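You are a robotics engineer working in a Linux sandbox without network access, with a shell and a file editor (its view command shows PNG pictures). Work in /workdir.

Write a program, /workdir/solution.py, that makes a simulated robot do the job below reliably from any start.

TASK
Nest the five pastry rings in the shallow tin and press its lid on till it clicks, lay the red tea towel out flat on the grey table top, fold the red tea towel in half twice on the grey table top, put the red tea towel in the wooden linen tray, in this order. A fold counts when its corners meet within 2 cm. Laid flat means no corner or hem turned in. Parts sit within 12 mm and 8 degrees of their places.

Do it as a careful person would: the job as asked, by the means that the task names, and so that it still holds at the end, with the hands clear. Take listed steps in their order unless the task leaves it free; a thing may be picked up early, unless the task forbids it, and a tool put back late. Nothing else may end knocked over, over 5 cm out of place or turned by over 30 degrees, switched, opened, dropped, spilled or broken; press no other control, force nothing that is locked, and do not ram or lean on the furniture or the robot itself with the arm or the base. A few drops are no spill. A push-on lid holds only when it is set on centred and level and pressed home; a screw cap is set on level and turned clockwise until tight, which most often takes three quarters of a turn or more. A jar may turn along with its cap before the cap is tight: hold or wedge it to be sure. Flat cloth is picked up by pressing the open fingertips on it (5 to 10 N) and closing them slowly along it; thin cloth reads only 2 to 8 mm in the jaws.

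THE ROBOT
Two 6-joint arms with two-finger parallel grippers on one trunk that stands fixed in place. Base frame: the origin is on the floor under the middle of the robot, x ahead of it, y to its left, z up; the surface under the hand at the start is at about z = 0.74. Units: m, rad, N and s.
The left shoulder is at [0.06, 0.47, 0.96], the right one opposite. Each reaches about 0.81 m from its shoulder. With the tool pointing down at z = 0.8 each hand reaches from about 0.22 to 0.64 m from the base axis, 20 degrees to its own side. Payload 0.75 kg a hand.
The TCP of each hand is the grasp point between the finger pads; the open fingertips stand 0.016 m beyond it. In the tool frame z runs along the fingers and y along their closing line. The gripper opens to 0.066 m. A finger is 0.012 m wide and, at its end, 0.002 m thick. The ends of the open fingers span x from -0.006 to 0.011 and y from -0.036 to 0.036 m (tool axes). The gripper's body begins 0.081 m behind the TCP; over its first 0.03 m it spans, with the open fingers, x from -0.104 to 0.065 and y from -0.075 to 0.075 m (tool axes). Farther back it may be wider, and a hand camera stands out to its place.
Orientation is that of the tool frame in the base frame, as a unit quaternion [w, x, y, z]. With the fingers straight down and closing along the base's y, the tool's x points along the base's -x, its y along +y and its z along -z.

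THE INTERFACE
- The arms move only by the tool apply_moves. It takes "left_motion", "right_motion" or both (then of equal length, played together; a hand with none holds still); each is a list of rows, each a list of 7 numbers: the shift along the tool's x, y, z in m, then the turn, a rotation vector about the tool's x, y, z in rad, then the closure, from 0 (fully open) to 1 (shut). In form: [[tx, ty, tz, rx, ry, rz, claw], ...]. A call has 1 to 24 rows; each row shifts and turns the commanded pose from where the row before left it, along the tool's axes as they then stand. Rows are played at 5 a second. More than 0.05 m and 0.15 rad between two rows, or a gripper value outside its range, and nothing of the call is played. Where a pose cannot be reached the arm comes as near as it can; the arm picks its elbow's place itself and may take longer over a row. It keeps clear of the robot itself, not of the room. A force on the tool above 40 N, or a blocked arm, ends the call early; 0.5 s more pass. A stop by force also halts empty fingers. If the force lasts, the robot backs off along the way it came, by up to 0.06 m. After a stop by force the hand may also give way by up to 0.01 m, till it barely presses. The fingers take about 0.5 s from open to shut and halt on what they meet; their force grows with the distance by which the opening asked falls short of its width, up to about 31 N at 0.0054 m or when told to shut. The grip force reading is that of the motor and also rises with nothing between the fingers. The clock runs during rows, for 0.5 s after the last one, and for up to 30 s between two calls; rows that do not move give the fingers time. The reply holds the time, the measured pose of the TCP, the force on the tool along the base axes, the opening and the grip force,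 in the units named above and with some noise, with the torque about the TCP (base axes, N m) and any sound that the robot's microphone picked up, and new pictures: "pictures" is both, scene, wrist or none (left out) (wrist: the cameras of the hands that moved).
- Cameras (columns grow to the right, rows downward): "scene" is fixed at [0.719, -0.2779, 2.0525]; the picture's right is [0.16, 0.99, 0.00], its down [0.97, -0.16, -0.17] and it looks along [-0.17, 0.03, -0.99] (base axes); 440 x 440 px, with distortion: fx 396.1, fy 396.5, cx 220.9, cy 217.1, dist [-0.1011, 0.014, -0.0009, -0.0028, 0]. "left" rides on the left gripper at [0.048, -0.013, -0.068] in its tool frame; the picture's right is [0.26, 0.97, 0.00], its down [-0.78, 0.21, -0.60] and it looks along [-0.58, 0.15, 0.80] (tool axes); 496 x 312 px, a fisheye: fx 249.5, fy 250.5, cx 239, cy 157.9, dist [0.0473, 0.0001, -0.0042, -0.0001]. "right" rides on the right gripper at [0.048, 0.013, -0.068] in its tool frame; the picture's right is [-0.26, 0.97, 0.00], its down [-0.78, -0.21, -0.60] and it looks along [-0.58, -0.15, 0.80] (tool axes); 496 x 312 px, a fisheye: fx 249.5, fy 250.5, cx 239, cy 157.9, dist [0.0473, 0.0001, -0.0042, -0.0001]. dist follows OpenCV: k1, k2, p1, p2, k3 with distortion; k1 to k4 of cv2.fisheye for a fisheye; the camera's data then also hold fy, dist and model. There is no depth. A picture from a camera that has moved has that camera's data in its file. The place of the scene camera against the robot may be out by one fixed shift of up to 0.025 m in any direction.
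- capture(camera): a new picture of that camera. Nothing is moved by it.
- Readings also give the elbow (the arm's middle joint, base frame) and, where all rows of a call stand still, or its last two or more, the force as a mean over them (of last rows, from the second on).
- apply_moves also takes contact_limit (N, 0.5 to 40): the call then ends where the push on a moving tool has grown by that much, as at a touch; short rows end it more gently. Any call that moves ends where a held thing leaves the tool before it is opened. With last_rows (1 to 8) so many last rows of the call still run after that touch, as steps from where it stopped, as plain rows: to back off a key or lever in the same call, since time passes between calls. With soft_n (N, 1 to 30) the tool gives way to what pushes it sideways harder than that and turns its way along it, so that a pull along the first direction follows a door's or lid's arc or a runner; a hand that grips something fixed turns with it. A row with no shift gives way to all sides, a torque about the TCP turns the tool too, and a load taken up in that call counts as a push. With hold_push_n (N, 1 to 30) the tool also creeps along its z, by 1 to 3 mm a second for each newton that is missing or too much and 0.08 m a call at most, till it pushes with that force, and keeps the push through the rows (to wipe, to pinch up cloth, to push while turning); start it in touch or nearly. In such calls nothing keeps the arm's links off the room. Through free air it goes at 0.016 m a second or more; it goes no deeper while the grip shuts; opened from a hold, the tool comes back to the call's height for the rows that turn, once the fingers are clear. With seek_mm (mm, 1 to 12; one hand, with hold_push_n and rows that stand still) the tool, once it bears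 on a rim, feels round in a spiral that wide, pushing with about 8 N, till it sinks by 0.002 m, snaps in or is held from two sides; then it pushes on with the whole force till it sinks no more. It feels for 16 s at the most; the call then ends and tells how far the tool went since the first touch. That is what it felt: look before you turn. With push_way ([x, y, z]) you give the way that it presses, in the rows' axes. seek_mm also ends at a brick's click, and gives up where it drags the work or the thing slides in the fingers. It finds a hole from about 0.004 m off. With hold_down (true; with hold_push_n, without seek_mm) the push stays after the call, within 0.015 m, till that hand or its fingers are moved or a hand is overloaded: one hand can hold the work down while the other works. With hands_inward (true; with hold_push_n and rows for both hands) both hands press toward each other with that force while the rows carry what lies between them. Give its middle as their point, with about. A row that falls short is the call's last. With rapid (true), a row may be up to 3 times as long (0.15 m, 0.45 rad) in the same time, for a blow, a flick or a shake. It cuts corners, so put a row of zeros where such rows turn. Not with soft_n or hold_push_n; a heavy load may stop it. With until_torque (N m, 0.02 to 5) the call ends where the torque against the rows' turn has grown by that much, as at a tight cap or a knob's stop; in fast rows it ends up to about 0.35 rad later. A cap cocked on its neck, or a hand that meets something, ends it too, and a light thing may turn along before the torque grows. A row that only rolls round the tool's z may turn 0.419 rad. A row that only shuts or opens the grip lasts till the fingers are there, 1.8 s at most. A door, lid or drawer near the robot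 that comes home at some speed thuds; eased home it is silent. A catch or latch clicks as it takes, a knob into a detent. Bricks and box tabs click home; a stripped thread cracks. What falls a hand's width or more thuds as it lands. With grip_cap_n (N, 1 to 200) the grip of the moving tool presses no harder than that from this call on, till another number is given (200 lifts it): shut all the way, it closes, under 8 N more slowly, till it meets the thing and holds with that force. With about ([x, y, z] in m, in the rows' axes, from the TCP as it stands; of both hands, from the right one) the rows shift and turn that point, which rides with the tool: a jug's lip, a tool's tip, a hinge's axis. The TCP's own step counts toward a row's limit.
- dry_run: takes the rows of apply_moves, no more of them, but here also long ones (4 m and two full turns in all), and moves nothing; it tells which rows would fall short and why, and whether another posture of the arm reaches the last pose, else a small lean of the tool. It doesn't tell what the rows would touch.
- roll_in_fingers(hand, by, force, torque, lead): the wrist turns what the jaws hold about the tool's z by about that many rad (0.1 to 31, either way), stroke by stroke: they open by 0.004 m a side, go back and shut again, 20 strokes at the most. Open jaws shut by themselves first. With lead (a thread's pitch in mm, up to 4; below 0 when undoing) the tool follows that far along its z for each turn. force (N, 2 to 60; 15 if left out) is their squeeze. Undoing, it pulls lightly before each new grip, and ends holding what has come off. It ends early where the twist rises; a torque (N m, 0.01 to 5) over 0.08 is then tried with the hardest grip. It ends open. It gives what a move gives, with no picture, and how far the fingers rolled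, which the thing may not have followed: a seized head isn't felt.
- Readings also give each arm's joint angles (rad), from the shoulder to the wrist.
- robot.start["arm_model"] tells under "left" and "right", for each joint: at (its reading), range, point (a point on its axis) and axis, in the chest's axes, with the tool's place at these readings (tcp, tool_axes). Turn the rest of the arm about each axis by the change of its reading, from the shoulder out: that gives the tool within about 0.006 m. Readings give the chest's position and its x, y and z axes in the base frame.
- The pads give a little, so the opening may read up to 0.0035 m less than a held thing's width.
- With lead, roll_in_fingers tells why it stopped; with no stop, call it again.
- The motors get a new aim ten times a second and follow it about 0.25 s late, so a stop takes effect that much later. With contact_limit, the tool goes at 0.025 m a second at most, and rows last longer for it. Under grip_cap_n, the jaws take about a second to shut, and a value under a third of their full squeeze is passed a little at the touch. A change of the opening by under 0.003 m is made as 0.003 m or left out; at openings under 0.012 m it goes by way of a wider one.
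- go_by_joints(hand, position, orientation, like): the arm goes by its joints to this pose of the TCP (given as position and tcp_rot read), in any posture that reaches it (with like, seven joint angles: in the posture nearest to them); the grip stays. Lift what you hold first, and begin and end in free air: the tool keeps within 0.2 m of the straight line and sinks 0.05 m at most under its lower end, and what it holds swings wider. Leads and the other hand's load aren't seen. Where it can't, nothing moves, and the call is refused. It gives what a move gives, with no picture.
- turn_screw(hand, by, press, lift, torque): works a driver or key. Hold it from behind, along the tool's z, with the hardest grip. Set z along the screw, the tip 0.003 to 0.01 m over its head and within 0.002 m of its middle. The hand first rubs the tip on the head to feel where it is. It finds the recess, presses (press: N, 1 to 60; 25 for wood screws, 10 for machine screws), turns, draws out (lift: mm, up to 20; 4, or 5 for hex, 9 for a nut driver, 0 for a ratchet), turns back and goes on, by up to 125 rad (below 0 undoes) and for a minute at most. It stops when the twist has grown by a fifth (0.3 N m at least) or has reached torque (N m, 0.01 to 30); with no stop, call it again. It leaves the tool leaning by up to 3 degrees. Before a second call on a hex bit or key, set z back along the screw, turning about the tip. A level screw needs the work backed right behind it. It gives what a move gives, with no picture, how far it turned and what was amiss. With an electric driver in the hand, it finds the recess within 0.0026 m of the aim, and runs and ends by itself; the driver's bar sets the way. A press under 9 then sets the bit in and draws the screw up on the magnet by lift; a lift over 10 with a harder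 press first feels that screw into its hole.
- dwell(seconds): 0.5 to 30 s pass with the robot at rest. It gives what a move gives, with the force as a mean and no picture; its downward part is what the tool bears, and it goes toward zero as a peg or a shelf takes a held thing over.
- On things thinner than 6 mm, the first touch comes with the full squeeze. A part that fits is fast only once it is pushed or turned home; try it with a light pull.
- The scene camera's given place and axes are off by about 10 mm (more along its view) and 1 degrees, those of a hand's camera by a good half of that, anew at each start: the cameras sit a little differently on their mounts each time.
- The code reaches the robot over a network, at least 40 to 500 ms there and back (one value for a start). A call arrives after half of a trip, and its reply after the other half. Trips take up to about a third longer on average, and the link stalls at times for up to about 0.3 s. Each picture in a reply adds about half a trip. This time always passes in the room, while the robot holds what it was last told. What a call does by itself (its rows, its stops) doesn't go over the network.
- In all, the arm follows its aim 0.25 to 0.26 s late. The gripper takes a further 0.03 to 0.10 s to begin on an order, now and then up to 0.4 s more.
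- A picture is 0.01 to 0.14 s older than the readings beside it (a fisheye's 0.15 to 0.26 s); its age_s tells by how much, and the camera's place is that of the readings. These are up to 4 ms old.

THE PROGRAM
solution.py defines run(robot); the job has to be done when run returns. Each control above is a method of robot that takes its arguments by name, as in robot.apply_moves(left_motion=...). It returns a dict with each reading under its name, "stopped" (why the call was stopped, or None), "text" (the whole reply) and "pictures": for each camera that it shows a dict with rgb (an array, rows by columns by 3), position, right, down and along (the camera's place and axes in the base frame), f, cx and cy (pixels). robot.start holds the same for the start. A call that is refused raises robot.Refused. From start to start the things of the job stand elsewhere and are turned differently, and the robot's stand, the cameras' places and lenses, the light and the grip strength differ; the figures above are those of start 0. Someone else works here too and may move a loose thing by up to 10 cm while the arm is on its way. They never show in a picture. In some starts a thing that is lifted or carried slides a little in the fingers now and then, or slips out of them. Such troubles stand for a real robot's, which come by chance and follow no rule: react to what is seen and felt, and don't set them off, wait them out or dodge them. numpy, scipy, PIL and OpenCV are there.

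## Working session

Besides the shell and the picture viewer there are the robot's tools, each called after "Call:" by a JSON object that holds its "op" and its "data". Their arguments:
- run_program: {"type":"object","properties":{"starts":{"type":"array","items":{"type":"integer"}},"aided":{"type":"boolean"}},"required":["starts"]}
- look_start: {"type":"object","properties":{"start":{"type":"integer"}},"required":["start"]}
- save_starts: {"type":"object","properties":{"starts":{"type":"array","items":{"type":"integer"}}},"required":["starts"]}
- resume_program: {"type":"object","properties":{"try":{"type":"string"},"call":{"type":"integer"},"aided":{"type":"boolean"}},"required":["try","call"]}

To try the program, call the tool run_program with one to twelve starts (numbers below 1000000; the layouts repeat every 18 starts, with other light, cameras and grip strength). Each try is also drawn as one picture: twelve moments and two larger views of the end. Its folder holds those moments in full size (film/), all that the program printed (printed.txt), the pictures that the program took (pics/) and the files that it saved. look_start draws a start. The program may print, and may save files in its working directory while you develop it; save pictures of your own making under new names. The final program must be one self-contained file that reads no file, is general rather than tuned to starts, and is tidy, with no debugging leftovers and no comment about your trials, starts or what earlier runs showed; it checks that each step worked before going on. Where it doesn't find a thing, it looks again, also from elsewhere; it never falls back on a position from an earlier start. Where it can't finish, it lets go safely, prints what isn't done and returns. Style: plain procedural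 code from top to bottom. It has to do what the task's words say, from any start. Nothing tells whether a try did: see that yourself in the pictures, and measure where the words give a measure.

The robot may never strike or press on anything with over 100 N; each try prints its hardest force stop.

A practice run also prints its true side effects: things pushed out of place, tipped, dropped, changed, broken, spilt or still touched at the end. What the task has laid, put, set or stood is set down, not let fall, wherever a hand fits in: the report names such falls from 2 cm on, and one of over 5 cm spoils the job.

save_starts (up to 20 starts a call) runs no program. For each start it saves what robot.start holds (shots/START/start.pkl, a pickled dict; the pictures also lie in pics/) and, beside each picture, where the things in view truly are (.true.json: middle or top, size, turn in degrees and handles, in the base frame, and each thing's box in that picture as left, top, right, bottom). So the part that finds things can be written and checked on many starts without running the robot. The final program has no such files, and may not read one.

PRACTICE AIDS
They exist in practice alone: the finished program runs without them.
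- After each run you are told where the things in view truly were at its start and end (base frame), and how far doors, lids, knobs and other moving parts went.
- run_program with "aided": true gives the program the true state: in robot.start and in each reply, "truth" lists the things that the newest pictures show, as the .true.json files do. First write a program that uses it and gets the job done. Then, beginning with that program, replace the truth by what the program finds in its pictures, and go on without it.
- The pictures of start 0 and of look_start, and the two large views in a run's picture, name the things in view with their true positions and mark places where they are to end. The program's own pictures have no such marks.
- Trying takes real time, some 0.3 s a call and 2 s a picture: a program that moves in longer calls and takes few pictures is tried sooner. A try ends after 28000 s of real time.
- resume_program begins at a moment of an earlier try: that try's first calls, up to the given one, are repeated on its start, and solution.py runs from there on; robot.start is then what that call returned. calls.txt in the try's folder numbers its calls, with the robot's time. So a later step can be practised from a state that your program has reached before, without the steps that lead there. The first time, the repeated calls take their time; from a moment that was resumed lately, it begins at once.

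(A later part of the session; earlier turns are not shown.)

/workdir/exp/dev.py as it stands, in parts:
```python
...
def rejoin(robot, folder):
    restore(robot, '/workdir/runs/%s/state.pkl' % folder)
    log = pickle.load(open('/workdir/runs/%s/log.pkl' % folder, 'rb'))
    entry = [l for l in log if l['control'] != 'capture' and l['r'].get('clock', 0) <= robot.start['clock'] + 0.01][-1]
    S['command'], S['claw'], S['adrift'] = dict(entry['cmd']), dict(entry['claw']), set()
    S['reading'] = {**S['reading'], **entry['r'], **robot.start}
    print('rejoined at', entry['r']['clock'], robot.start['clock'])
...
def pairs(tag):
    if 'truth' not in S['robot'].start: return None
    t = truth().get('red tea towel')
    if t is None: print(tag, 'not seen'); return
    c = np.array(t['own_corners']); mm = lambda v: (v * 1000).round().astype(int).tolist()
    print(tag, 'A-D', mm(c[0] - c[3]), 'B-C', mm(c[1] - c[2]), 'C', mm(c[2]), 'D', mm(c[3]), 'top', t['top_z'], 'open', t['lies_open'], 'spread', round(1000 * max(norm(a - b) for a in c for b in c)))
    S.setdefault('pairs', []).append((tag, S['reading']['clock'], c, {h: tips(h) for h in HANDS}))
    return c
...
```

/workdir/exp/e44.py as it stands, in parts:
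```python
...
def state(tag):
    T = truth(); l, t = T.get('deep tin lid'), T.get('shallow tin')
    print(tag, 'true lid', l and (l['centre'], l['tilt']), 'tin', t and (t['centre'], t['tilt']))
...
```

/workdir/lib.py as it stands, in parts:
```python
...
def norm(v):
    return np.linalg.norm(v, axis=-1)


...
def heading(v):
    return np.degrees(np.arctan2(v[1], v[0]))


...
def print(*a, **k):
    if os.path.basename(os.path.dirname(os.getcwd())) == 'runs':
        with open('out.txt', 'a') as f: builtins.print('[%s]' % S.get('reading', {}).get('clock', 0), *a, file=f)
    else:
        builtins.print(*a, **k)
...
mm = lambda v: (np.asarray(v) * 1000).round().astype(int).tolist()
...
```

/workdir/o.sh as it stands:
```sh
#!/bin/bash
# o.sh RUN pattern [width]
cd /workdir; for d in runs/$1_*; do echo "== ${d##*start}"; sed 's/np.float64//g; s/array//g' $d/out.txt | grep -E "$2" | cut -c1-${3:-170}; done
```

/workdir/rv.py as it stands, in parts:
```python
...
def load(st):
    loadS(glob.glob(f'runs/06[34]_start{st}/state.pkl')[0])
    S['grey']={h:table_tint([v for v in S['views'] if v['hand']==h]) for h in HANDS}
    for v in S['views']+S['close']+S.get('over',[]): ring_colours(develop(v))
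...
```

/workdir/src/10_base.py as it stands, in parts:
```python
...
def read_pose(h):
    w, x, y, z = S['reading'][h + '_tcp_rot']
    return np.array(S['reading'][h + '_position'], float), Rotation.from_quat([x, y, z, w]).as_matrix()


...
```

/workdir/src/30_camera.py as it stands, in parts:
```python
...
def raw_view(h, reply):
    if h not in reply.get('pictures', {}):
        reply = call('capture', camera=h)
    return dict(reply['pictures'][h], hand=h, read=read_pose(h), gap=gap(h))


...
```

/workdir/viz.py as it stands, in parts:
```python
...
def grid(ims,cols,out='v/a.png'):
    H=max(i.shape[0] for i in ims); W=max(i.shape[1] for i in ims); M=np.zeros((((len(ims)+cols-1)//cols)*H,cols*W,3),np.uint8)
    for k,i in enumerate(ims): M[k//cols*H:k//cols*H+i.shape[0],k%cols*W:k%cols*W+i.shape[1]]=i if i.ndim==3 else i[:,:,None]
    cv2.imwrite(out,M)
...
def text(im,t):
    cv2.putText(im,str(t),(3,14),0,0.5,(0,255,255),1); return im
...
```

View /workdir/v/a.png

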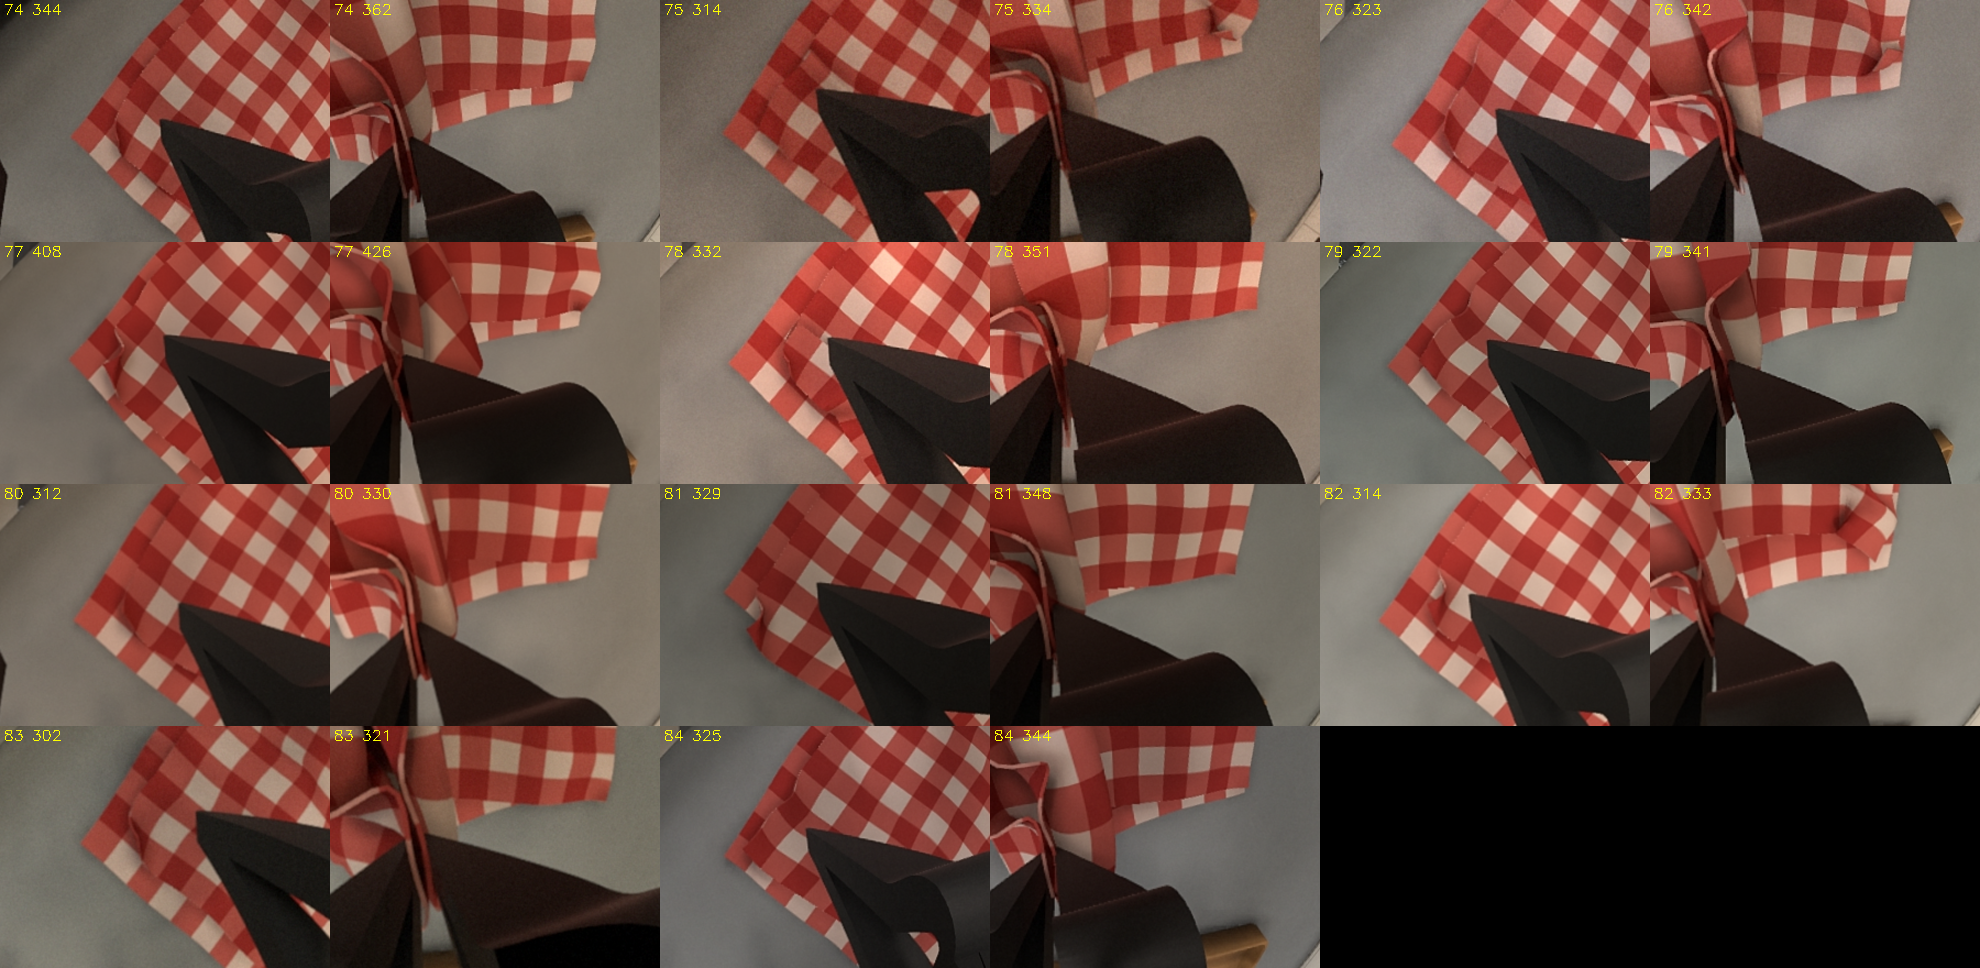

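```bash
cd /workdir; cat pt.py; python3 pt.py 8 0.5 'half over fold 1:left' 127 128 130; ./o.sh 130 'scraped' 160 | head -30
```

```text
import sys,glob,pickle,os
from viz import *
# pt.py cols scale 'tag[:hand],tag..' RUN...   (turned upright, last of each tag and hand)
cols=int(sys.argv[1]); sc=float(sys.argv[2]); ims=[]
for r in sys.argv[4:]:
  for d in sorted(glob.glob('runs/%s*'%r)):
    if not os.path.exists(d+'/state.pkl'): continue
    P=pickle.load(open(d+'/state.pkl','rb'))['pics']
    for t in sys.argv[3].split(','):
        tag,_,hand=t.partition(':'); m=[p for p in P if p.get('tag')==tag and p['hand'].startswith(hand)]
        im=m[-1]['rgb'][:312,:,::-1] if m else np.zeros((312,496,3),np.uint8)
        ims.append(text(cv2.resize(np.ascontiguousarray(im[::-1,::-1]),None,fx=sc,fy=sc,interpolation=cv2.INTER_AREA if sc<1 else cv2.INTER_CUBIC),'%s %s'%(d[5:].replace('_start','/'),t)))
grid(ims,cols)
== 36
[99.0] scraped [1, 1] [('left', 0.0021, 32.3), ('right', 0.0024, 32.1)]
[191.5] scraped [1, 1] [('left', 0.0018, 32.0), ('right', 0.0023, 32.5)]
[191.5] scraped 1 A-D [-442, -43, 29] B-C [-456, 24, 31] C [727, -355, 746] D [718, -5, 745] top 0.788 open 0.93 spread 554
[191.5] MARK scraped 1 191.5
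[305.5] scraped [1, 2] [('left', 0.0025, 32.0), ('right', 0.0027, 14.2)]
[305.5] scraped 2 A-D [2, 7, 8] B-C [-5, 2, 16] C [316, -265, 782] D [622, -260, 741] top 0.798 open 0.49 spread 317
[305.5] MARK scraped 2 305.5
[458.8] scraped [3] [('right', 0.0039, 32.2)]
== 39
[112.4] scraped [1, 1] [('left', 0.0022, 21.2), ('right', 0.0025, 21.5)]
[213.9] scraped [1, 1] [('left', 0.0018, 21.1), ('right', 0.0018, 21.3)]
[213.9] scraped 1 A-D [-427, -45, 58] B-C [-403, 19, 27] C [688, -322, 741] D [709, 22, 741] top 0.801 open 0.9 spread 535
[213.9] MARK scraped 1 213.9
[347.6] scraped [1, 2] [('left', 0.0025, 20.6), ('right', 0.0029, 21.5)]
[347.6] scraped 2 A-D [0, 7, 14] B-C [4, -5, 23] C [306, -239, 774] D [623, -219, 741] top 0.797 open 0.49 spread 319
[347.6] MARK scraped 2 347.6
[521.2] scraped [3] [('right', 0.0112, 16.5)]
== 41
[100.7] scraped [2, 1] [('left', 0.0022, 33.0), ('right', 0.0025, 33.1)]
[174.6] scraped [1, 1] [('left', 0.002, 32.6), ('right', 0.0018, 32.6)]
[253.6] scraped [1, 2] [('left', 0.002, 33.2), ('right', 0.0025, 33.4)]
[253.6] scraped 1 A-D [-466, -43, 39] B-C [-472, 23, 36] C [746, -259, 741] D [737, 93, 741] top 0.793 open 0.96 spread 569
[253.6] MARK scraped 1 253.6
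[365.4] scraped [2, 2] [('left', 0.003, 33.0), ('right', 0.0027, 33.0)]
[365.4] scraped 2 A-D [-2, 11, 19] B-C [8, -8, 15] C [308, -148, 771] D [626, -162, 741] top 0.788 open 0.49 spread 320
[365.4] MARK scraped 2 365.4
[521.8] scraped [3] [('right', 0.01, 29.2)]
== 43
[105.1] scraped [2, 1] [('left', 0.0021, 32.8), ('right', 0.0019, 33.2)]
```

View /workdir/v/a.png

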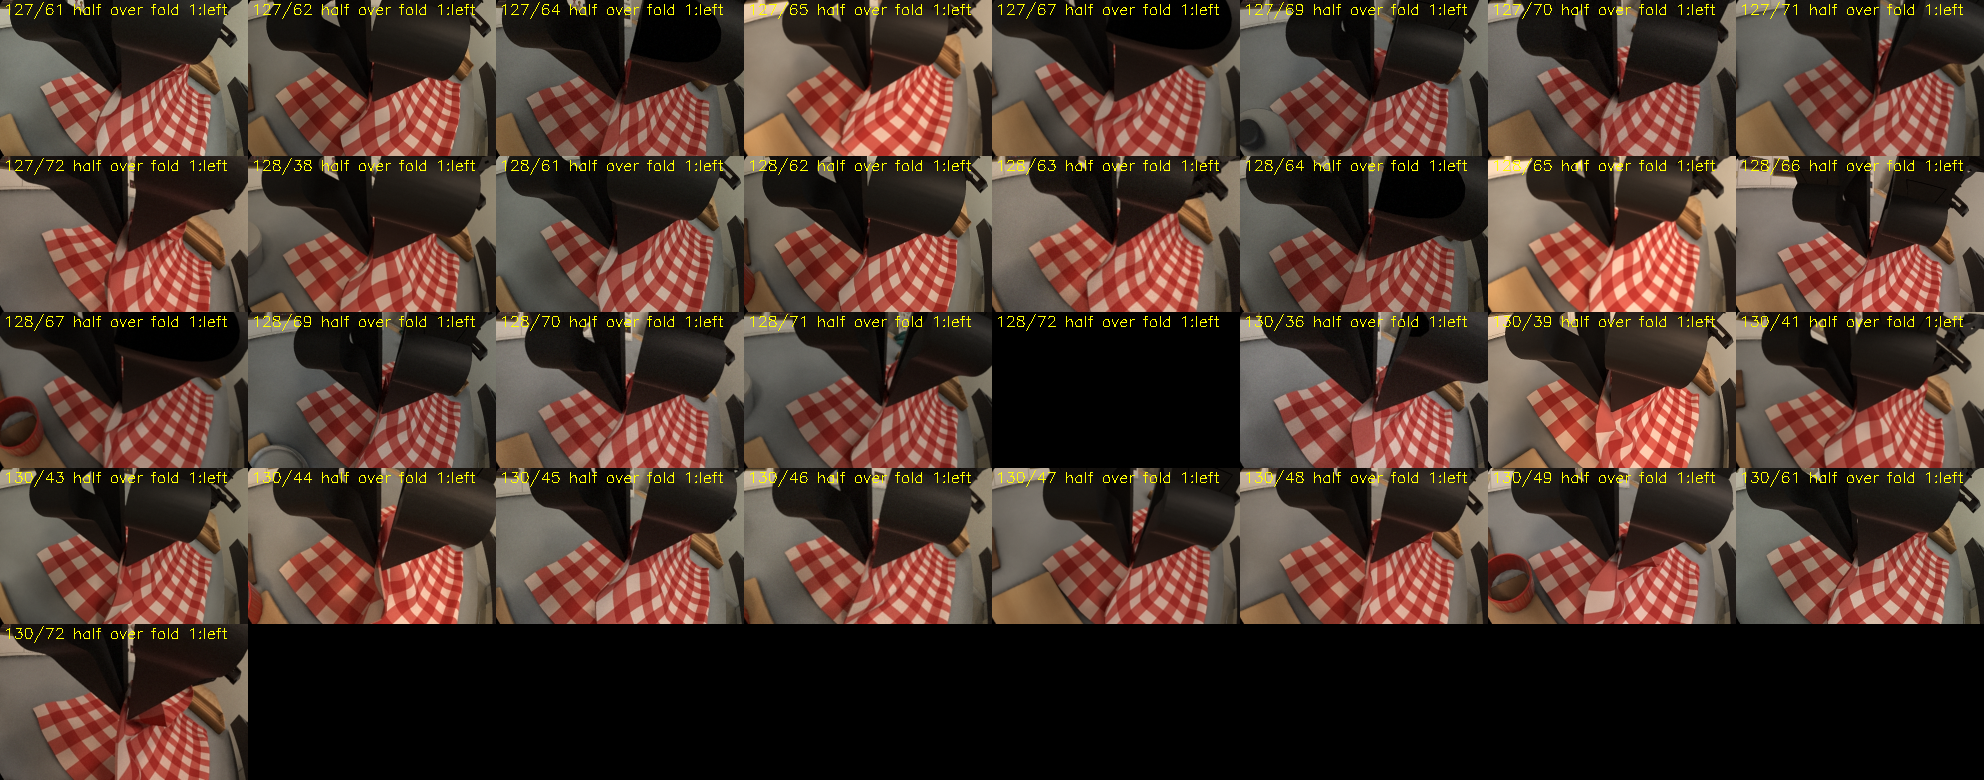

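```bash
cd /workdir; diff <(sed -n '/seeing the towel/,/development harness/p' runs/128_start62/solution.py) <(sed -n '/seeing the towel/,/development harness/p' runs/130_start36/solution.py) | cut -c1-220; echo ======; sed -n '/^def mark/,$p' runs/128_start62/solution.py | cut -c1-200 | tail -40
```

```text
331,332c331,332
< def turn_on_table(middle, goal, turn, radius):
<     """Two fingertips press the folded towel and turn it (degrees) while its middle slides to a goal."""
---
> def turn_on_table(middle, goal, turn, line, radius):
>     """Two fingertips press the folded towel on a line through its middle, and turn it while that slides to a goal."""
334c334
<         across = 105 + (t - 0.5) * turn
---
>         across = line + t * turn
468,470c468,470
<     y, far, room = S['lane'], near + 0.40, 0.5
<     while slack('left', *reaching('left', np.array([far, y + HALF_GRIP, TABLE + 0.535]), 45, room)) < 0.14:
<         far -= 0.005
---
>     y, far, room, aside = S['lane'], near + 0.40, 0.5, 0.0
>     while slack('left', *reaching('left', np.array([far, y + aside + HALF_GRIP, TABLE + 0.535]), 45, room)) < 0.22:
>         far, aside = (far, aside + 0.005) if aside < 0.02 else (far - 0.005, aside)
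472c472
<     carry([(far - 0.28, y, TABLE + 0.555, 0)], HALF_GRIP, room, rest=12)
---
>     carry([(far - 0.28, y + aside, TABLE + 0.555, 0)], HALF_GRIP, room, rest=12)
474c474
<     sweep([(far - back, y, TABLE + z, 0) for back, z in stroke], HALF_GRIP, room)
---
>     sweep([(far - back, y + aside, TABLE + z, 0) for back, z in stroke], HALF_GRIP, room)
578c578
<     """The left hand lets its corner drop. The right one pins its corner, opens, combs it out and pats it flat."""
---
>     """The right hand pins its corner while the left one lets go; then it opens, combs its corner out and pats it flat."""
583c583,584
<     if S['variant']: bear_down({'right': laying_pose('right', at_height(ends['right'], TABLE + height), ahead)}, 3); pairs('pinned')  # dev
---
>     bear_down({'right': laying_pose('right', at_height(ends['right'], TABLE + height), ahead)}, 3)
>     pairs('pinned')  # dev
589d589
<     if not S['variant']: bear_down({'right': laying_pose('right', at_height(ends['right'], TABLE + height), ahead)}, 3)
609c609
<     tails = {'left': (0.047, 0.0235), 'right': (0.046, 0.044)}
---
>     tails = {'left': (0.046, 0.025), 'right': (0.050, 0.044)}
629c629
<     return (far['left'] + far['right']) / 2 - TOWEL[0] / 4 * level(ahead), ahead
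---
>     return check_fold((far['left'] + far['right']) / 2 - TOWEL[0] / 4 * level(ahead), ahead, TOWEL * [0.5, 1])
645,646c645,655
< def turn_folded(middle, ahead, goal, way, radius):
<     """Turn the folded towel on the table until it has its middle at the goal and its heading ahead has become way."""
---
> def check_fold(guess, ahead, size):
>     """The middle and the heading of a towel that should now be folded to this size."""
>     middle, ahead, found = find_folded(guess, ahead)
>     if np.abs(found - size).max() > 0.07:
>         raise Trouble('the towel did not fold in half')
>     return middle, ahead
> 
> 
> def turn_folded(middle, ahead, goal, way, slant, radius):
>     """Turn the folded towel on the table until its heading ahead has become way, and bring its middle near a goal.
>     The fingertips press it so far from its middle, on a line that slants by so much from that heading."""
648c657
<         turn_on_table(middle, goal, 1.08 * (way - ahead), radius)
---
>         turn_on_table(middle, goal, 1.08 * (way - ahead), np.clip(ahead + slant, 50, 160), radius)
652c661
<         if abs(ahead - way) < 12 and norm(middle - goal) < 0.035:
---
>         if abs(ahead - way) < 12 and norm(middle - goal) < 0.035 + 0.035 * (way > 0):
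660c669
<     middle, across, size = turn_folded(middle, ahead, np.array([0.45, S['lane'] + 0.045, CLOTH_TOP]), -82, 0.105)
---
>     middle, across, size = turn_folded(middle, ahead, np.array([0.45, S['lane'] + 0.045, CLOTH_TOP]), -82, 149, 0.105)
674c683
<     shift = within('right', corner, ahead, 0.0225, 0.027) - starts['right']
---
>     shift = within('right', corner, ahead, 0.0225, 0.023) - starts['right']
680c689
<     return at_height(within('right', corner, ahead, TOWEL[1] / 4, TOWEL[0] / 4), CLOTH_TOP), ahead
---
>     return check_fold(at_height(within('right', corner, ahead, TOWEL[1] / 4, TOWEL[0] / 4), CLOTH_TOP), ahead, TOWEL[::-1] / 2)
708,711c717,718
<     width, spare = ((0.058, 0.004), (0.046, 0.008))[start_number() // 2 % 2]  # dev
<     rest_hand('left')
<     yaw = (find_tray()[1] + 90) % 180 - 90
<     middle, inward, size = turn_folded(middle, ahead, np.array([0.41, S['lane'] + 0.05, CLOTH_TOP]), yaw + 90, 0.095)
---
>     way = np.clip((find_tray()[1] + 90) % 180, 80, 100)
>     middle, inward, size = turn_folded(middle, ahead, np.array([0.41, S['lane'] + 0.05, CLOTH_TOP]), way, 52, 0.095)
721d727
<             width = 0.058  # dev
728,732c734,735
<         print('variant', S['variant'], 'length', length)  # dev
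<         for short, z, lean in marks:
<             if short < length or not short:
<                 travel({h: [leaning(h, at_height(end + short / length * (start - end), TABLE + z), [yaw], yaw - 90, lean)]}, speed=0.1)
<                 stack('drag'); snap('drag %d' % (short * 1000), h)  # dev
---
>         travel({h: [leaning(h, at_height(end + short / length * (start - end), TABLE + z), [yaw], yaw - 90, lean)
>                     for short, z, lean in marks if short < length or not short]}, speed=0.1)
======
def mark(name):
    print('MARK', name, S['reading']['clock'])
import traceback
mm = lambda v: (np.asarray(v) * 1000).round().astype(int).tolist()
def keep(tag, views):
    for v in views: S.setdefault('pics', []).append(dict(v, clock=S['reading']['clock'], tag=tag))
def snap(tag, *hands): keep(tag, [look(h) for h in hands])
def stack(tag):
    c = pairs(tag)
    if c is not None: print('STACK', tag, 'A,B,C from D', mm(c - c[3])[:3], 'spread', round(1000 * max(norm(a - b) for a in c for b in c)), 'xy', round(1000 * max(norm((a - b)[:2]) for a in c for b in
    return c
def seen(found): return {h: (f[0].round(4).tolist(), round(f[1]), round(float(f[2]), 2)) for h, f in found.items()}
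def save(name='state'):
    slim = lambda v: {k: v[k] for k in v if k not in ('tint', 'shade', 'free', 'with held', *RINGS)}
    pickle.dump({k: ([slim(x) for x in v] if k in ('views', 'pics', 'over') else v) for k, v in S.items() if k not in ('robot', 'charted', 'close up')}, open(name + '.pkl', 'wb'))
    print('saved', name, 'at call', S.get('n'), 'clock', S['reading']['clock'])
def keep(tag, views):
    for v in views: S.setdefault('pics', []).append(dict({k: v[k] for k in v if k not in ('tint', 'shade', 'free', 'with held', *RINGS)}, clock=S['reading']['clock'], tag=tag))
def run(robot):
    prepare(robot); S['limit'] = 560; S['variant'] = start_number() % 2; S['pics'] = []
    try:
        skip_rings(); S['views'] = []; clear_lane()
        corners = spread_towel(); mark('flat')
        put_away(*second_fold(*first_fold(corners)))
        print('DONE')
    except Exception:
        print('Error', traceback.format_exc()[-500:])
    save(); savelog()
```

```bash
cd /workdir; diff <(sed -n '1,/seeing the towel/p' runs/128_start62/solution.py) <(sed -n '1,/seeing the towel/p' runs/130_start36/solution.py) | cut -c1-220;  echo; for r in 127 128 130; do ./o.sh $r 'scraped 1 A-D' 110 | grep -v '^==' ; echo; done
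```

```text
[494.8] scraped 1 A-D [-470, -22, 31] B-C [-465, 49, 39] C [746, -314, 745] D [754, 38, 742] top 0.788 open 0.
[590.1] scraped 1 A-D [-464, -44, 40] B-C [-471, 28, 32] C [753, -259, 747] D [747, 92, 742] top 0.796 open 0.
[457.5] scraped 1 A-D [-466, -49, 31] B-C [-470, 22, 27] C [757, -294, 741] D [746, 59, 745] top 0.792 open 0.
[487.6] scraped 1 A-D [-468, -34, 36] B-C [-464, 39, 44] C [744, -301, 741] D [747, 50, 744] top 0.792 open 0.
[500.9] scraped 1 A-D [-467, -28, 34] B-C [-471, 43, 22] C [742, -320, 745] D [744, 31, 741] top 0.789 open 0.
[537.0] scraped 1 A-D [-465, -33, 32] B-C [-461, 39, 45] C [749, -302, 741] D [748, 50, 743] top 0.791 open 0.
[475.8] scraped 1 A-D [-474, -41, 24] B-C [-471, 34, 29] C [761, -277, 741] D [756, 75, 745] top 0.792 open 0.
[476.1] scraped 1 A-D [-475, -29, 28] B-C [-463, 53, 43] C [749, -306, 746] D [754, 45, 741] top 0.79 open 0.9
[544.9] scraped 1 A-D [-465, -50, 34] B-C [-470, 22, 35] C [756, -289, 741] D [746, 63, 741] top 0.786 open 0.
[484.6] scraped 1 A-D [-461, -16, 22] B-C [-458, 54, 21] C [723, -323, 747] D [733, 27, 744] top 0.793 open 0.
[579.6] scraped 1 A-D [-463, -43, 38] B-C [-464, 30, 28] C [751, -290, 741] D [743, 62, 741] top 0.797 open 0.
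[780.2] scraped 1 A-D [-457, -35, 38] B-C [-427, 43, 27] C [702, -395, 744] D [721, -42, 743] top 0.795 open 0

[192.5] scraped 1 A-D [-438, -33, 36] B-C [-449, 37, 25] C [718, -341, 741] D [715, 9, 741] top 0.792 open 0.9
[182.3] scraped 1 A-D [-481, -8, 51] B-C [-464, 67, 30] C [751, -354, 745] D [772, -4, 741] top 0.792 open 0.9
[205.6] scraped 1 A-D [-462, -35, 38] B-C [-463, 33, 23] C [748, -273, 745] D [745, 78, 742] top 0.796 open 0.
[191.3] scraped 1 A-D [-466, -25, 39] B-C [-469, 45, 28] C [736, -343, 741] D [744, 9, 742] top 0.796 open 0.9
[172.5] scraped 1 A-D [-468, -30, 43] B-C [-465, 40, 25] C [744, -335, 744] D [750, 15, 741] top 0.797 open 0.
[179.4] scraped 1 A-D [-467, -21, 28] B-C [-467, 49, 23] C [733, -323, 746] D [740, 28, 747] top 0.795 open 0.
[195.8] scraped 1 A-D [-472, -23, 34] B-C [-465, 38, 28] C [742, -322, 741] D [746, 29, 743] top 0.789 open 0.
[182.5] scraped 1 A-D [-472, -32, 31] B-C [-467, 43, 46] C [755, -284, 741] D [754, 66, 741] top 0.792 open 0.
[182.7] scraped 1 A-D [-446, -14, 35] B-C [-457, 59, 22] C [729, -335, 745] D [724, 16, 742] top 0.794 open 0.
[181.9] scraped 1 A-D [-465, -37, 37] B-C [-468, 34, 21] C [742, -317, 746] D [738, 35, 741] top 0.794 open 0.
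[322.0] scraped 1 A-D [-468, -22, 36] B-C [-472, 50, 20] C [731, -319, 746] D [739, 33, 741] top 0.791 open 0.

[191.5] scraped 1 A-D [-442, -43, 29] B-C [-456, 24, 31] C [727, -355, 746] D [718, -5, 745] top 0.788 open 0.
[213.9] scraped 1 A-D [-427, -45, 58] B-C [-403, 19, 27] C [688, -322, 741] D [709, 22, 741] top 0.801 open 0.
[253.6] scraped 1 A-D [-466, -43, 39] B-C [-472, 23, 36] C [746, -259, 741] D [737, 93, 741] top 0.793 open 0.
[336.9] scraped 1 A-D [-471, -43, 40] B-C [-466, 43, 28] C [745, -330, 741] D [746, 23, 741] top 0.791 open 0.
[196.7] scraped 1 A-D [-463, -29, 39] B-C [-467, 35, 28] C [747, -272, 743] D [748, 78, 741] top 0.795 open 0.
[182.3] scraped 1 A-D [-459, -55, 40] B-C [-469, 6, 27] C [755, -304, 746] D [736, 46, 741] top 0.795 open 0.9
[179.6] scraped 1 A-D [-470, -58, 36] B-C [-465, 15, 23] C [761, -309, 746] D [747, 42, 741] top 0.793 open 0.
[180.2] scraped 1 A-D [-463, -62, 37] B-C [-463, 12, 41] C [757, -283, 746] D [735, 67, 743] top 0.793 open 0.
[191.6] scraped 1 A-D [-467, -40, 42] B-C [-465, 34, 42] C [749, -304, 746] D [750, 46, 741] top 0.795 open 0.
[182.4] scraped 1 A-D [-468, -45, 27] B-C [-465, 35, 47] C [750, -274, 743] D [745, 77, 742] top 0.794 open 0.
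[182.6] scraped 1 A-D [-478, -33, 34] B-C [-470, 57, 24] C [760, -341, 746] D [769, 10, 741] top 0.794 open 0.
[204.0] scraped 1 A-D [-455, -55, 21] B-C [-456, 23, 37] C [722, -364, 741] D [710, -12, 743] top 0.797 open 0
```

```bash
cd /workdir; cat > t181.py <<'EOF'
import sys,glob,pickle,re
from lib import *
for r in sys.argv[1:]:
  for d in sorted(glob.glob('runs/%s_start*'%r)):
    if not os.path.exists(d+'/state.pkl'): continue
    st=pickle.load(open(d+'/state.pkl','rb')); P=st.get('pairs',[]); out=open(d+'/out.txt').read()
    t1=[t for tag,t,c,tp in P if tag=='FOLD1']
    if not t1: continue
    m=re.findall(r"corners fold 1 \{'left': \(\[.*?\], (\S+), .*?'right': \(\[.*?\], (\S+),",out)[-1]
    s='%s/%s w %s'%(r,d[-2:],m[0])
    f=lambda v:'%3d,%3d,%3d'%tuple(mm(v))
    c0=[c for tag,t,c,tp in P if tag=='fold 1'][-1]
    s+=' hem %2d side %2d x %d'%(heading(c0[0]-c0[1])-90,heading(c0[3]-c0[0]),1000*c0[0][0])
    for tag,t,c,tp in P:
        if t<=t1[0] and tag in('scraped 1','drawn in','half over','over'): s+=' |%s'%f(c[0]-tp['left'])
        if tag=='drawn in' and t<=t1[0]: s+=' span %d'%(1000*norm(tp['left']-tp['right']))
        if tag=='FOLD1': s+=' |F %s'%f(c[0]-c[3])
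    print(s)
EOF
python3 t181.py 127 128 130
```

```text
127/61 w -41 hem  1 side -1 x 249 |  0, -3,  8 | -1,  0,  7 span 281 |  1, -4,  9 |  3, -6, 11 |F -11, -4, 13
127/62 w -37 hem  1 side  1 x 247 | -5,  2, 11 | -5,  2, 10 span 281 | -5,  6, 10 | -5,  6, 11 |F -13,  0, 13
127/64 w -38 hem  1 side  0 x 243 |  0,  2, 14 |  0,  4, 13 span 279 |  2,  5, 14 |  4,  6, 14 |F  -8, -5, 13
127/65 w -40 hem  0 side  0 x 243 | -9,  3, 11 | -8,  3, 11 span 286 | -6,  6, 10 | -7,  6, 10 |F  -7, -1, 12
127/67 w -39 hem  1 side  0 x 250 |  0,  1,  1 |  0,  1,  1 span 282 |  3,  1,  2 |  4,  3,  3 |F -12, -6, 14
127/69 w -38 hem  1 side  1 x 247 | -2,  5,  8 |  0,  5,  9 span 284 |  1,  6,  8 |  0,  8,  7 |F -13, -8, 17
127/70 w -45 hem -1 side -1 x 245 | -6, -6,  1 | -7, -6,  0 span 289 | -3,-10,  2 | -2, -9,  3 |F -12, -4, 14
127/71 w -40 hem  1 side  0 x 245 |  3,  1, 12 |  4,  2, 12 span 284 |  4,  5, 11 |  3,  7, 11 |F  -8, -7, 16
127/72 w -36 hem  2 side  0 x 231 | -3, -3, 12 | -5, -1, 10 span 281 | -1,  1, 11 | -1,  4, 11 |F -12,-15, 19
128/38 w -39 hem  0 side  0 x 243 | -6,  0,  9 | -6,  0,  9 span 284 | -5,  1,  8 | -5,  1,  9 |F -14,  2, 17
128/61 w -44 hem -2 side -2 x 267 | -8,-12, 27 | -2, -4, 28 span 285 |  7, -1, 25 |  2,  8, 23 |F   5, -4,  1
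128/62 w -40 hem  0 side  0 x 246 | -5,  3, 12 | -4,  4, 12 span 284 | -6,  9, 11 | -9, 10, 12 |F  -8,  4, 10
128/63 w -37 hem -1 side  0 x 241 |  0,  1, 13 |  1,  2, 12 span 282 |  0,  3, 13 |  0,  4, 13 |F  -8,  2, 13
128/64 w -40 hem -1 side  0 x 251 | -3,  1, 14 | -1,  2, 14 span 283 |  4,  4, 14 |  3,  6, 14 |F  -8,  2, 13
128/65 w -39 hem -1 side -1 x 242 | -9,  3, 10 | -8,  3,  9 span 283 | -6,  4,  9 | -6,  5,  8 |F -11,  2, 14
128/66 w -42 hem  1 side  0 x 238 |  3,  0,  9 |  2,  1,  9 span 292 |  3,  0, 10 |  4,  0, 10 |F -18,  0, 16
128/67 w -43 hem  0 side  0 x 251 |  0,  1,  2 | -1,  1,  1 span 283 |  3,  1,  2 |  4,  2,  3 |F -15,  0, 14
128/69 w -40 hem  0 side -2 x 245 |  0,  4, 10 |  0,  5,  9 span 280 |  0,  8,  8 | -1,  9,  8 |F  -5, -6, 19
128/70 w -40 hem  0 side  0 x 237 | -4, -4,  7 | -5, -3,  6 span 286 | -4, -5,  6 | -3, -5,  6 |F  -9, -1, 13
128/71 w -41 hem  0 side  0 x 235 |  3,  1, 12 |  3,  1, 11 span 283 |  4,  4, 12 |  4,  5, 12 |F -13,  2, 14
130/36 w -39 hem  0 side  1 x 244 | -2,  3, 10 | -2,  3,  9 span 283 | -4,  6,  9 | -5,  8,  8 |F  -7,  3,  7
130/39 w -45 hem  0 side  2 x 252 |  0,  4, 29 |  1,  6, 28 span 279 | -2, 14, 27 | -8, 17, 24 |F  -7,  1, 15
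130/41 w -33 hem  3 side  2 x 229 | -2,  5, 10 | -1,  6,  9 span 287 | -5,  9,  9 | -6,  9, 10 |F -12, -3, 19
130/43 w -46 hem  0 side  2 x 251 |-10, -9, 15 | -7, -6, 16 span 275 |  5, -6, 11 |  6, -3, 11 |F   5,-10,  3
130/44 w -41 hem  0 side  0 x 247 | -4,  4, 13 | -3,  4, 12 span 289 | -6,  8, 11 | -6,  8, 12 |F -13,  2, 13
130/45 w -40 hem  1 side  2 x 242 |  1,  1, 13 |  0,  2, 12 span 286 | -1,  3, 12 |  0,  3, 12 |F -21,  1, 16
130/46 w -43 hem  2 side  2 x 246 | -2,  1, 11 | -1,  2, 10 span 280 |  3,  3, 11 |  3,  6, 10 |F  -8, -4, 14
130/47 w -41 hem  2 side  2 x 244 |-10,  0, 10 | -9,  0,  9 span 276 | -5,  1,  9 | -4,  3, 10 |F   0,-12, 11
130/48 w -41 hem  1 side  0 x 249 |  1, -2, 15 | -1,  0, 14 span 277 |  4,  0, 15 |  5, -1, 15 |F  -6, -1, 13
130/49 w -46 hem  1 side  1 x 249 | -4, -3,  2 | -5, -2,  3 span 281 |  4, -4,  3 |  8, -2,  3 |F  -7,  0, 17
130/61 w -45 hem -1 side  0 x 263 |-15,-13,  9 |-14, -9, 10 span 272 |  5,-16, 13 | 10,-11, 13 |F   4,-10, 18
130/72 w -41 hem  1 side  2 x 226 | -8, -5,  0 | -9, -5,  2 span 281 |  0, -7,  2 |  2, -3,  3 |F -11,  8, 17
```

```bash
cd /workdir; python3 pt.py 4 1 'half over fold 1:left,after 1:left' 130_start39 130_start44 130_start49 130_start72 130_start46 130_start45
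```

```text
(no output)
```

View /workdir/v/a.png

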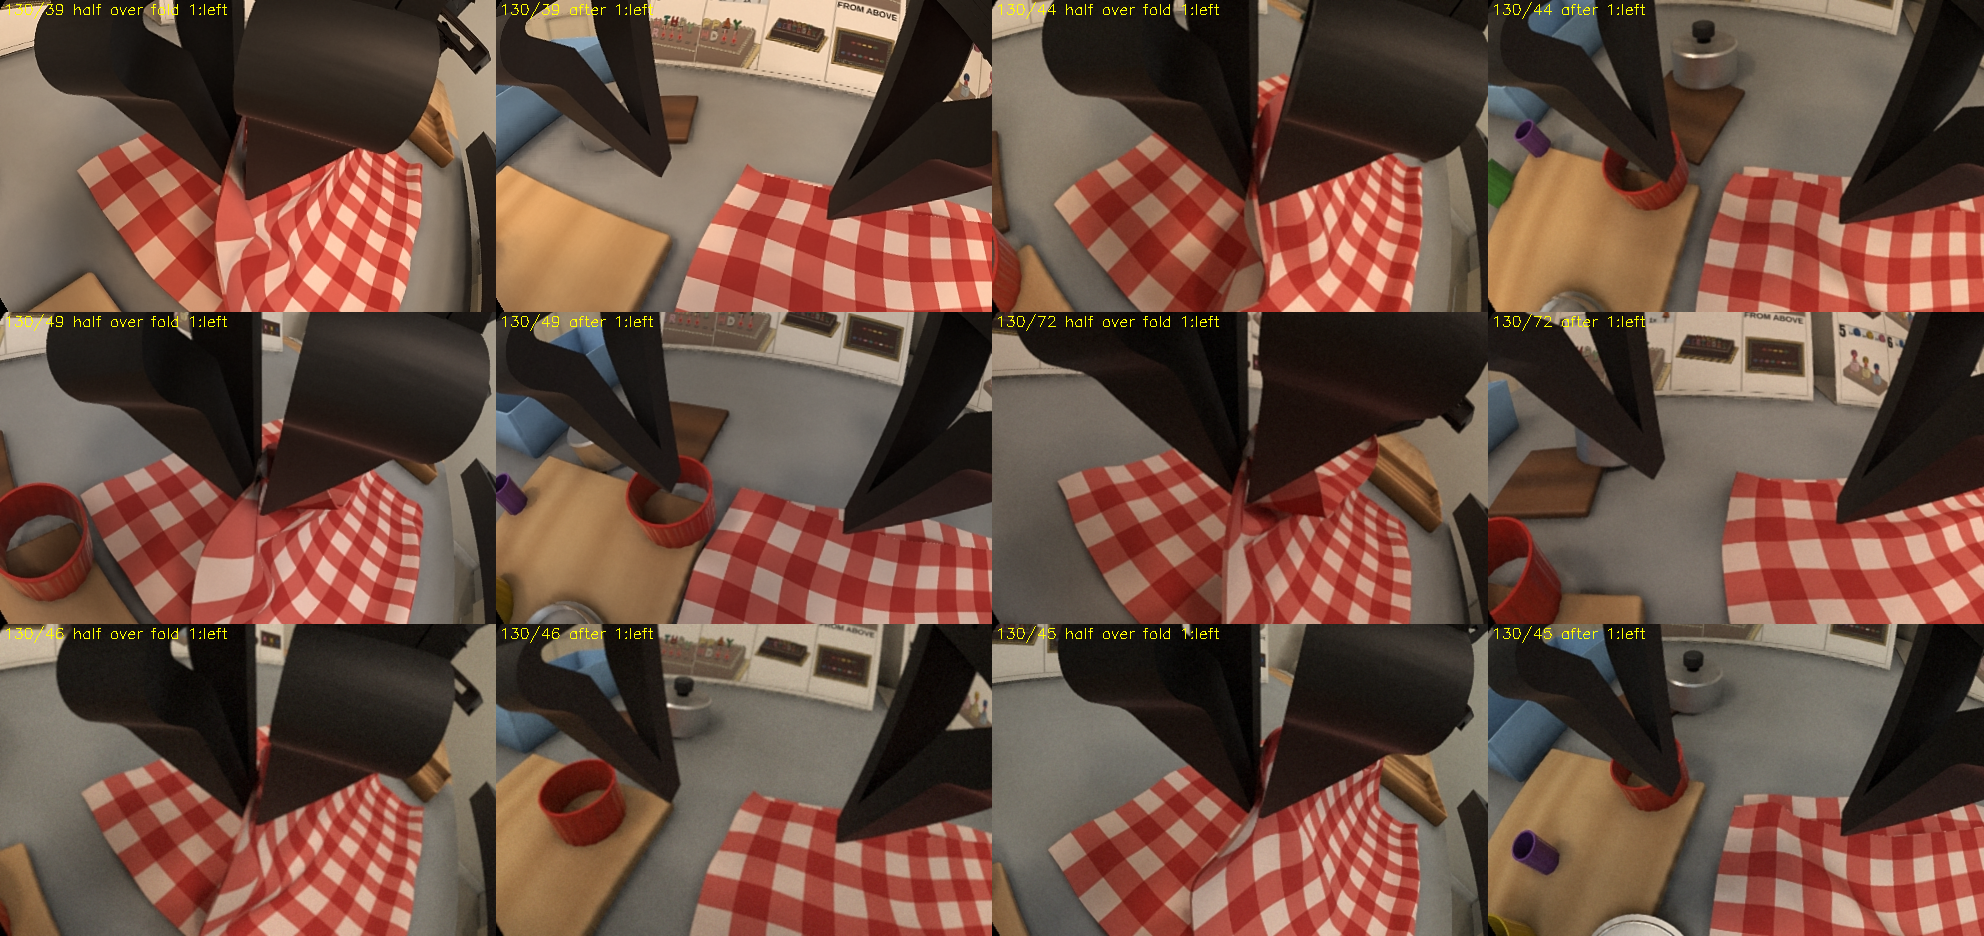

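```bash
cd /workdir; cat > t182.py <<'EOF'
import sys,glob,pickle,os
from viz import *
# t182.py cols scale tags RUN...  scene pictures at pairs() tags, cropped round the hands
cols=int(sys.argv[1]); sc=float(sys.argv[2]); ims=[]; half=int(os.environ.get('HALF',70))
for r in sys.argv[4:]:
  for d in sorted(glob.glob('runs/%s*'%r)):
    if not os.path.exists(d+'/log.pkl'): continue
    P=pickle.load(open(d+'/state.pkl','rb'))['pairs']; L=[l for l in pickle.load(open(d+'/log.pkl','rb')) if 'scene' in l['r'].get('pictures',{})]
    for t in sys.argv[3].split(','):
        tag,_,k=t.partition(':'); m=[p for p in P if p[0]==tag]
        if not m: continue
        e=m[int(k or 0)]; i=[j for j,p in enumerate(P) if p is e][0]
        l=L[len(L)-len(P)+i]; v=l['r']['pictures']['scene']
        c=(e[3]['left']+e[3]['right'])/2 if not os.environ.get('HAND') else e[3][os.environ['HAND']]
        q=c-np.array(v['position']); z=q@np.array(v['along']); u=v['cx']+v['f']*(q@np.array(v['right']))/z; w=v['cy']+v['f']*(q@np.array(v['down']))/z
        im=cv2.getRectSubPix(np.ascontiguousarray(v['rgb'][:,:,::-1]),(2*half,2*half),(u,w+half/3))
        ims.append(text(cv2.resize(im,None,fx=sc,fy=sc,interpolation=cv2.INTER_CUBIC),'%s %s'%(d[5:].replace('_start','/'),t)))
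grid(ims,cols)
EOF
python3 t182.py 6 2.2 'scraped 1,drawn in,half over' 130_start49 130_start72 130_start44 130_start46 130_start45 130_start36
```

```text
(no output)
```

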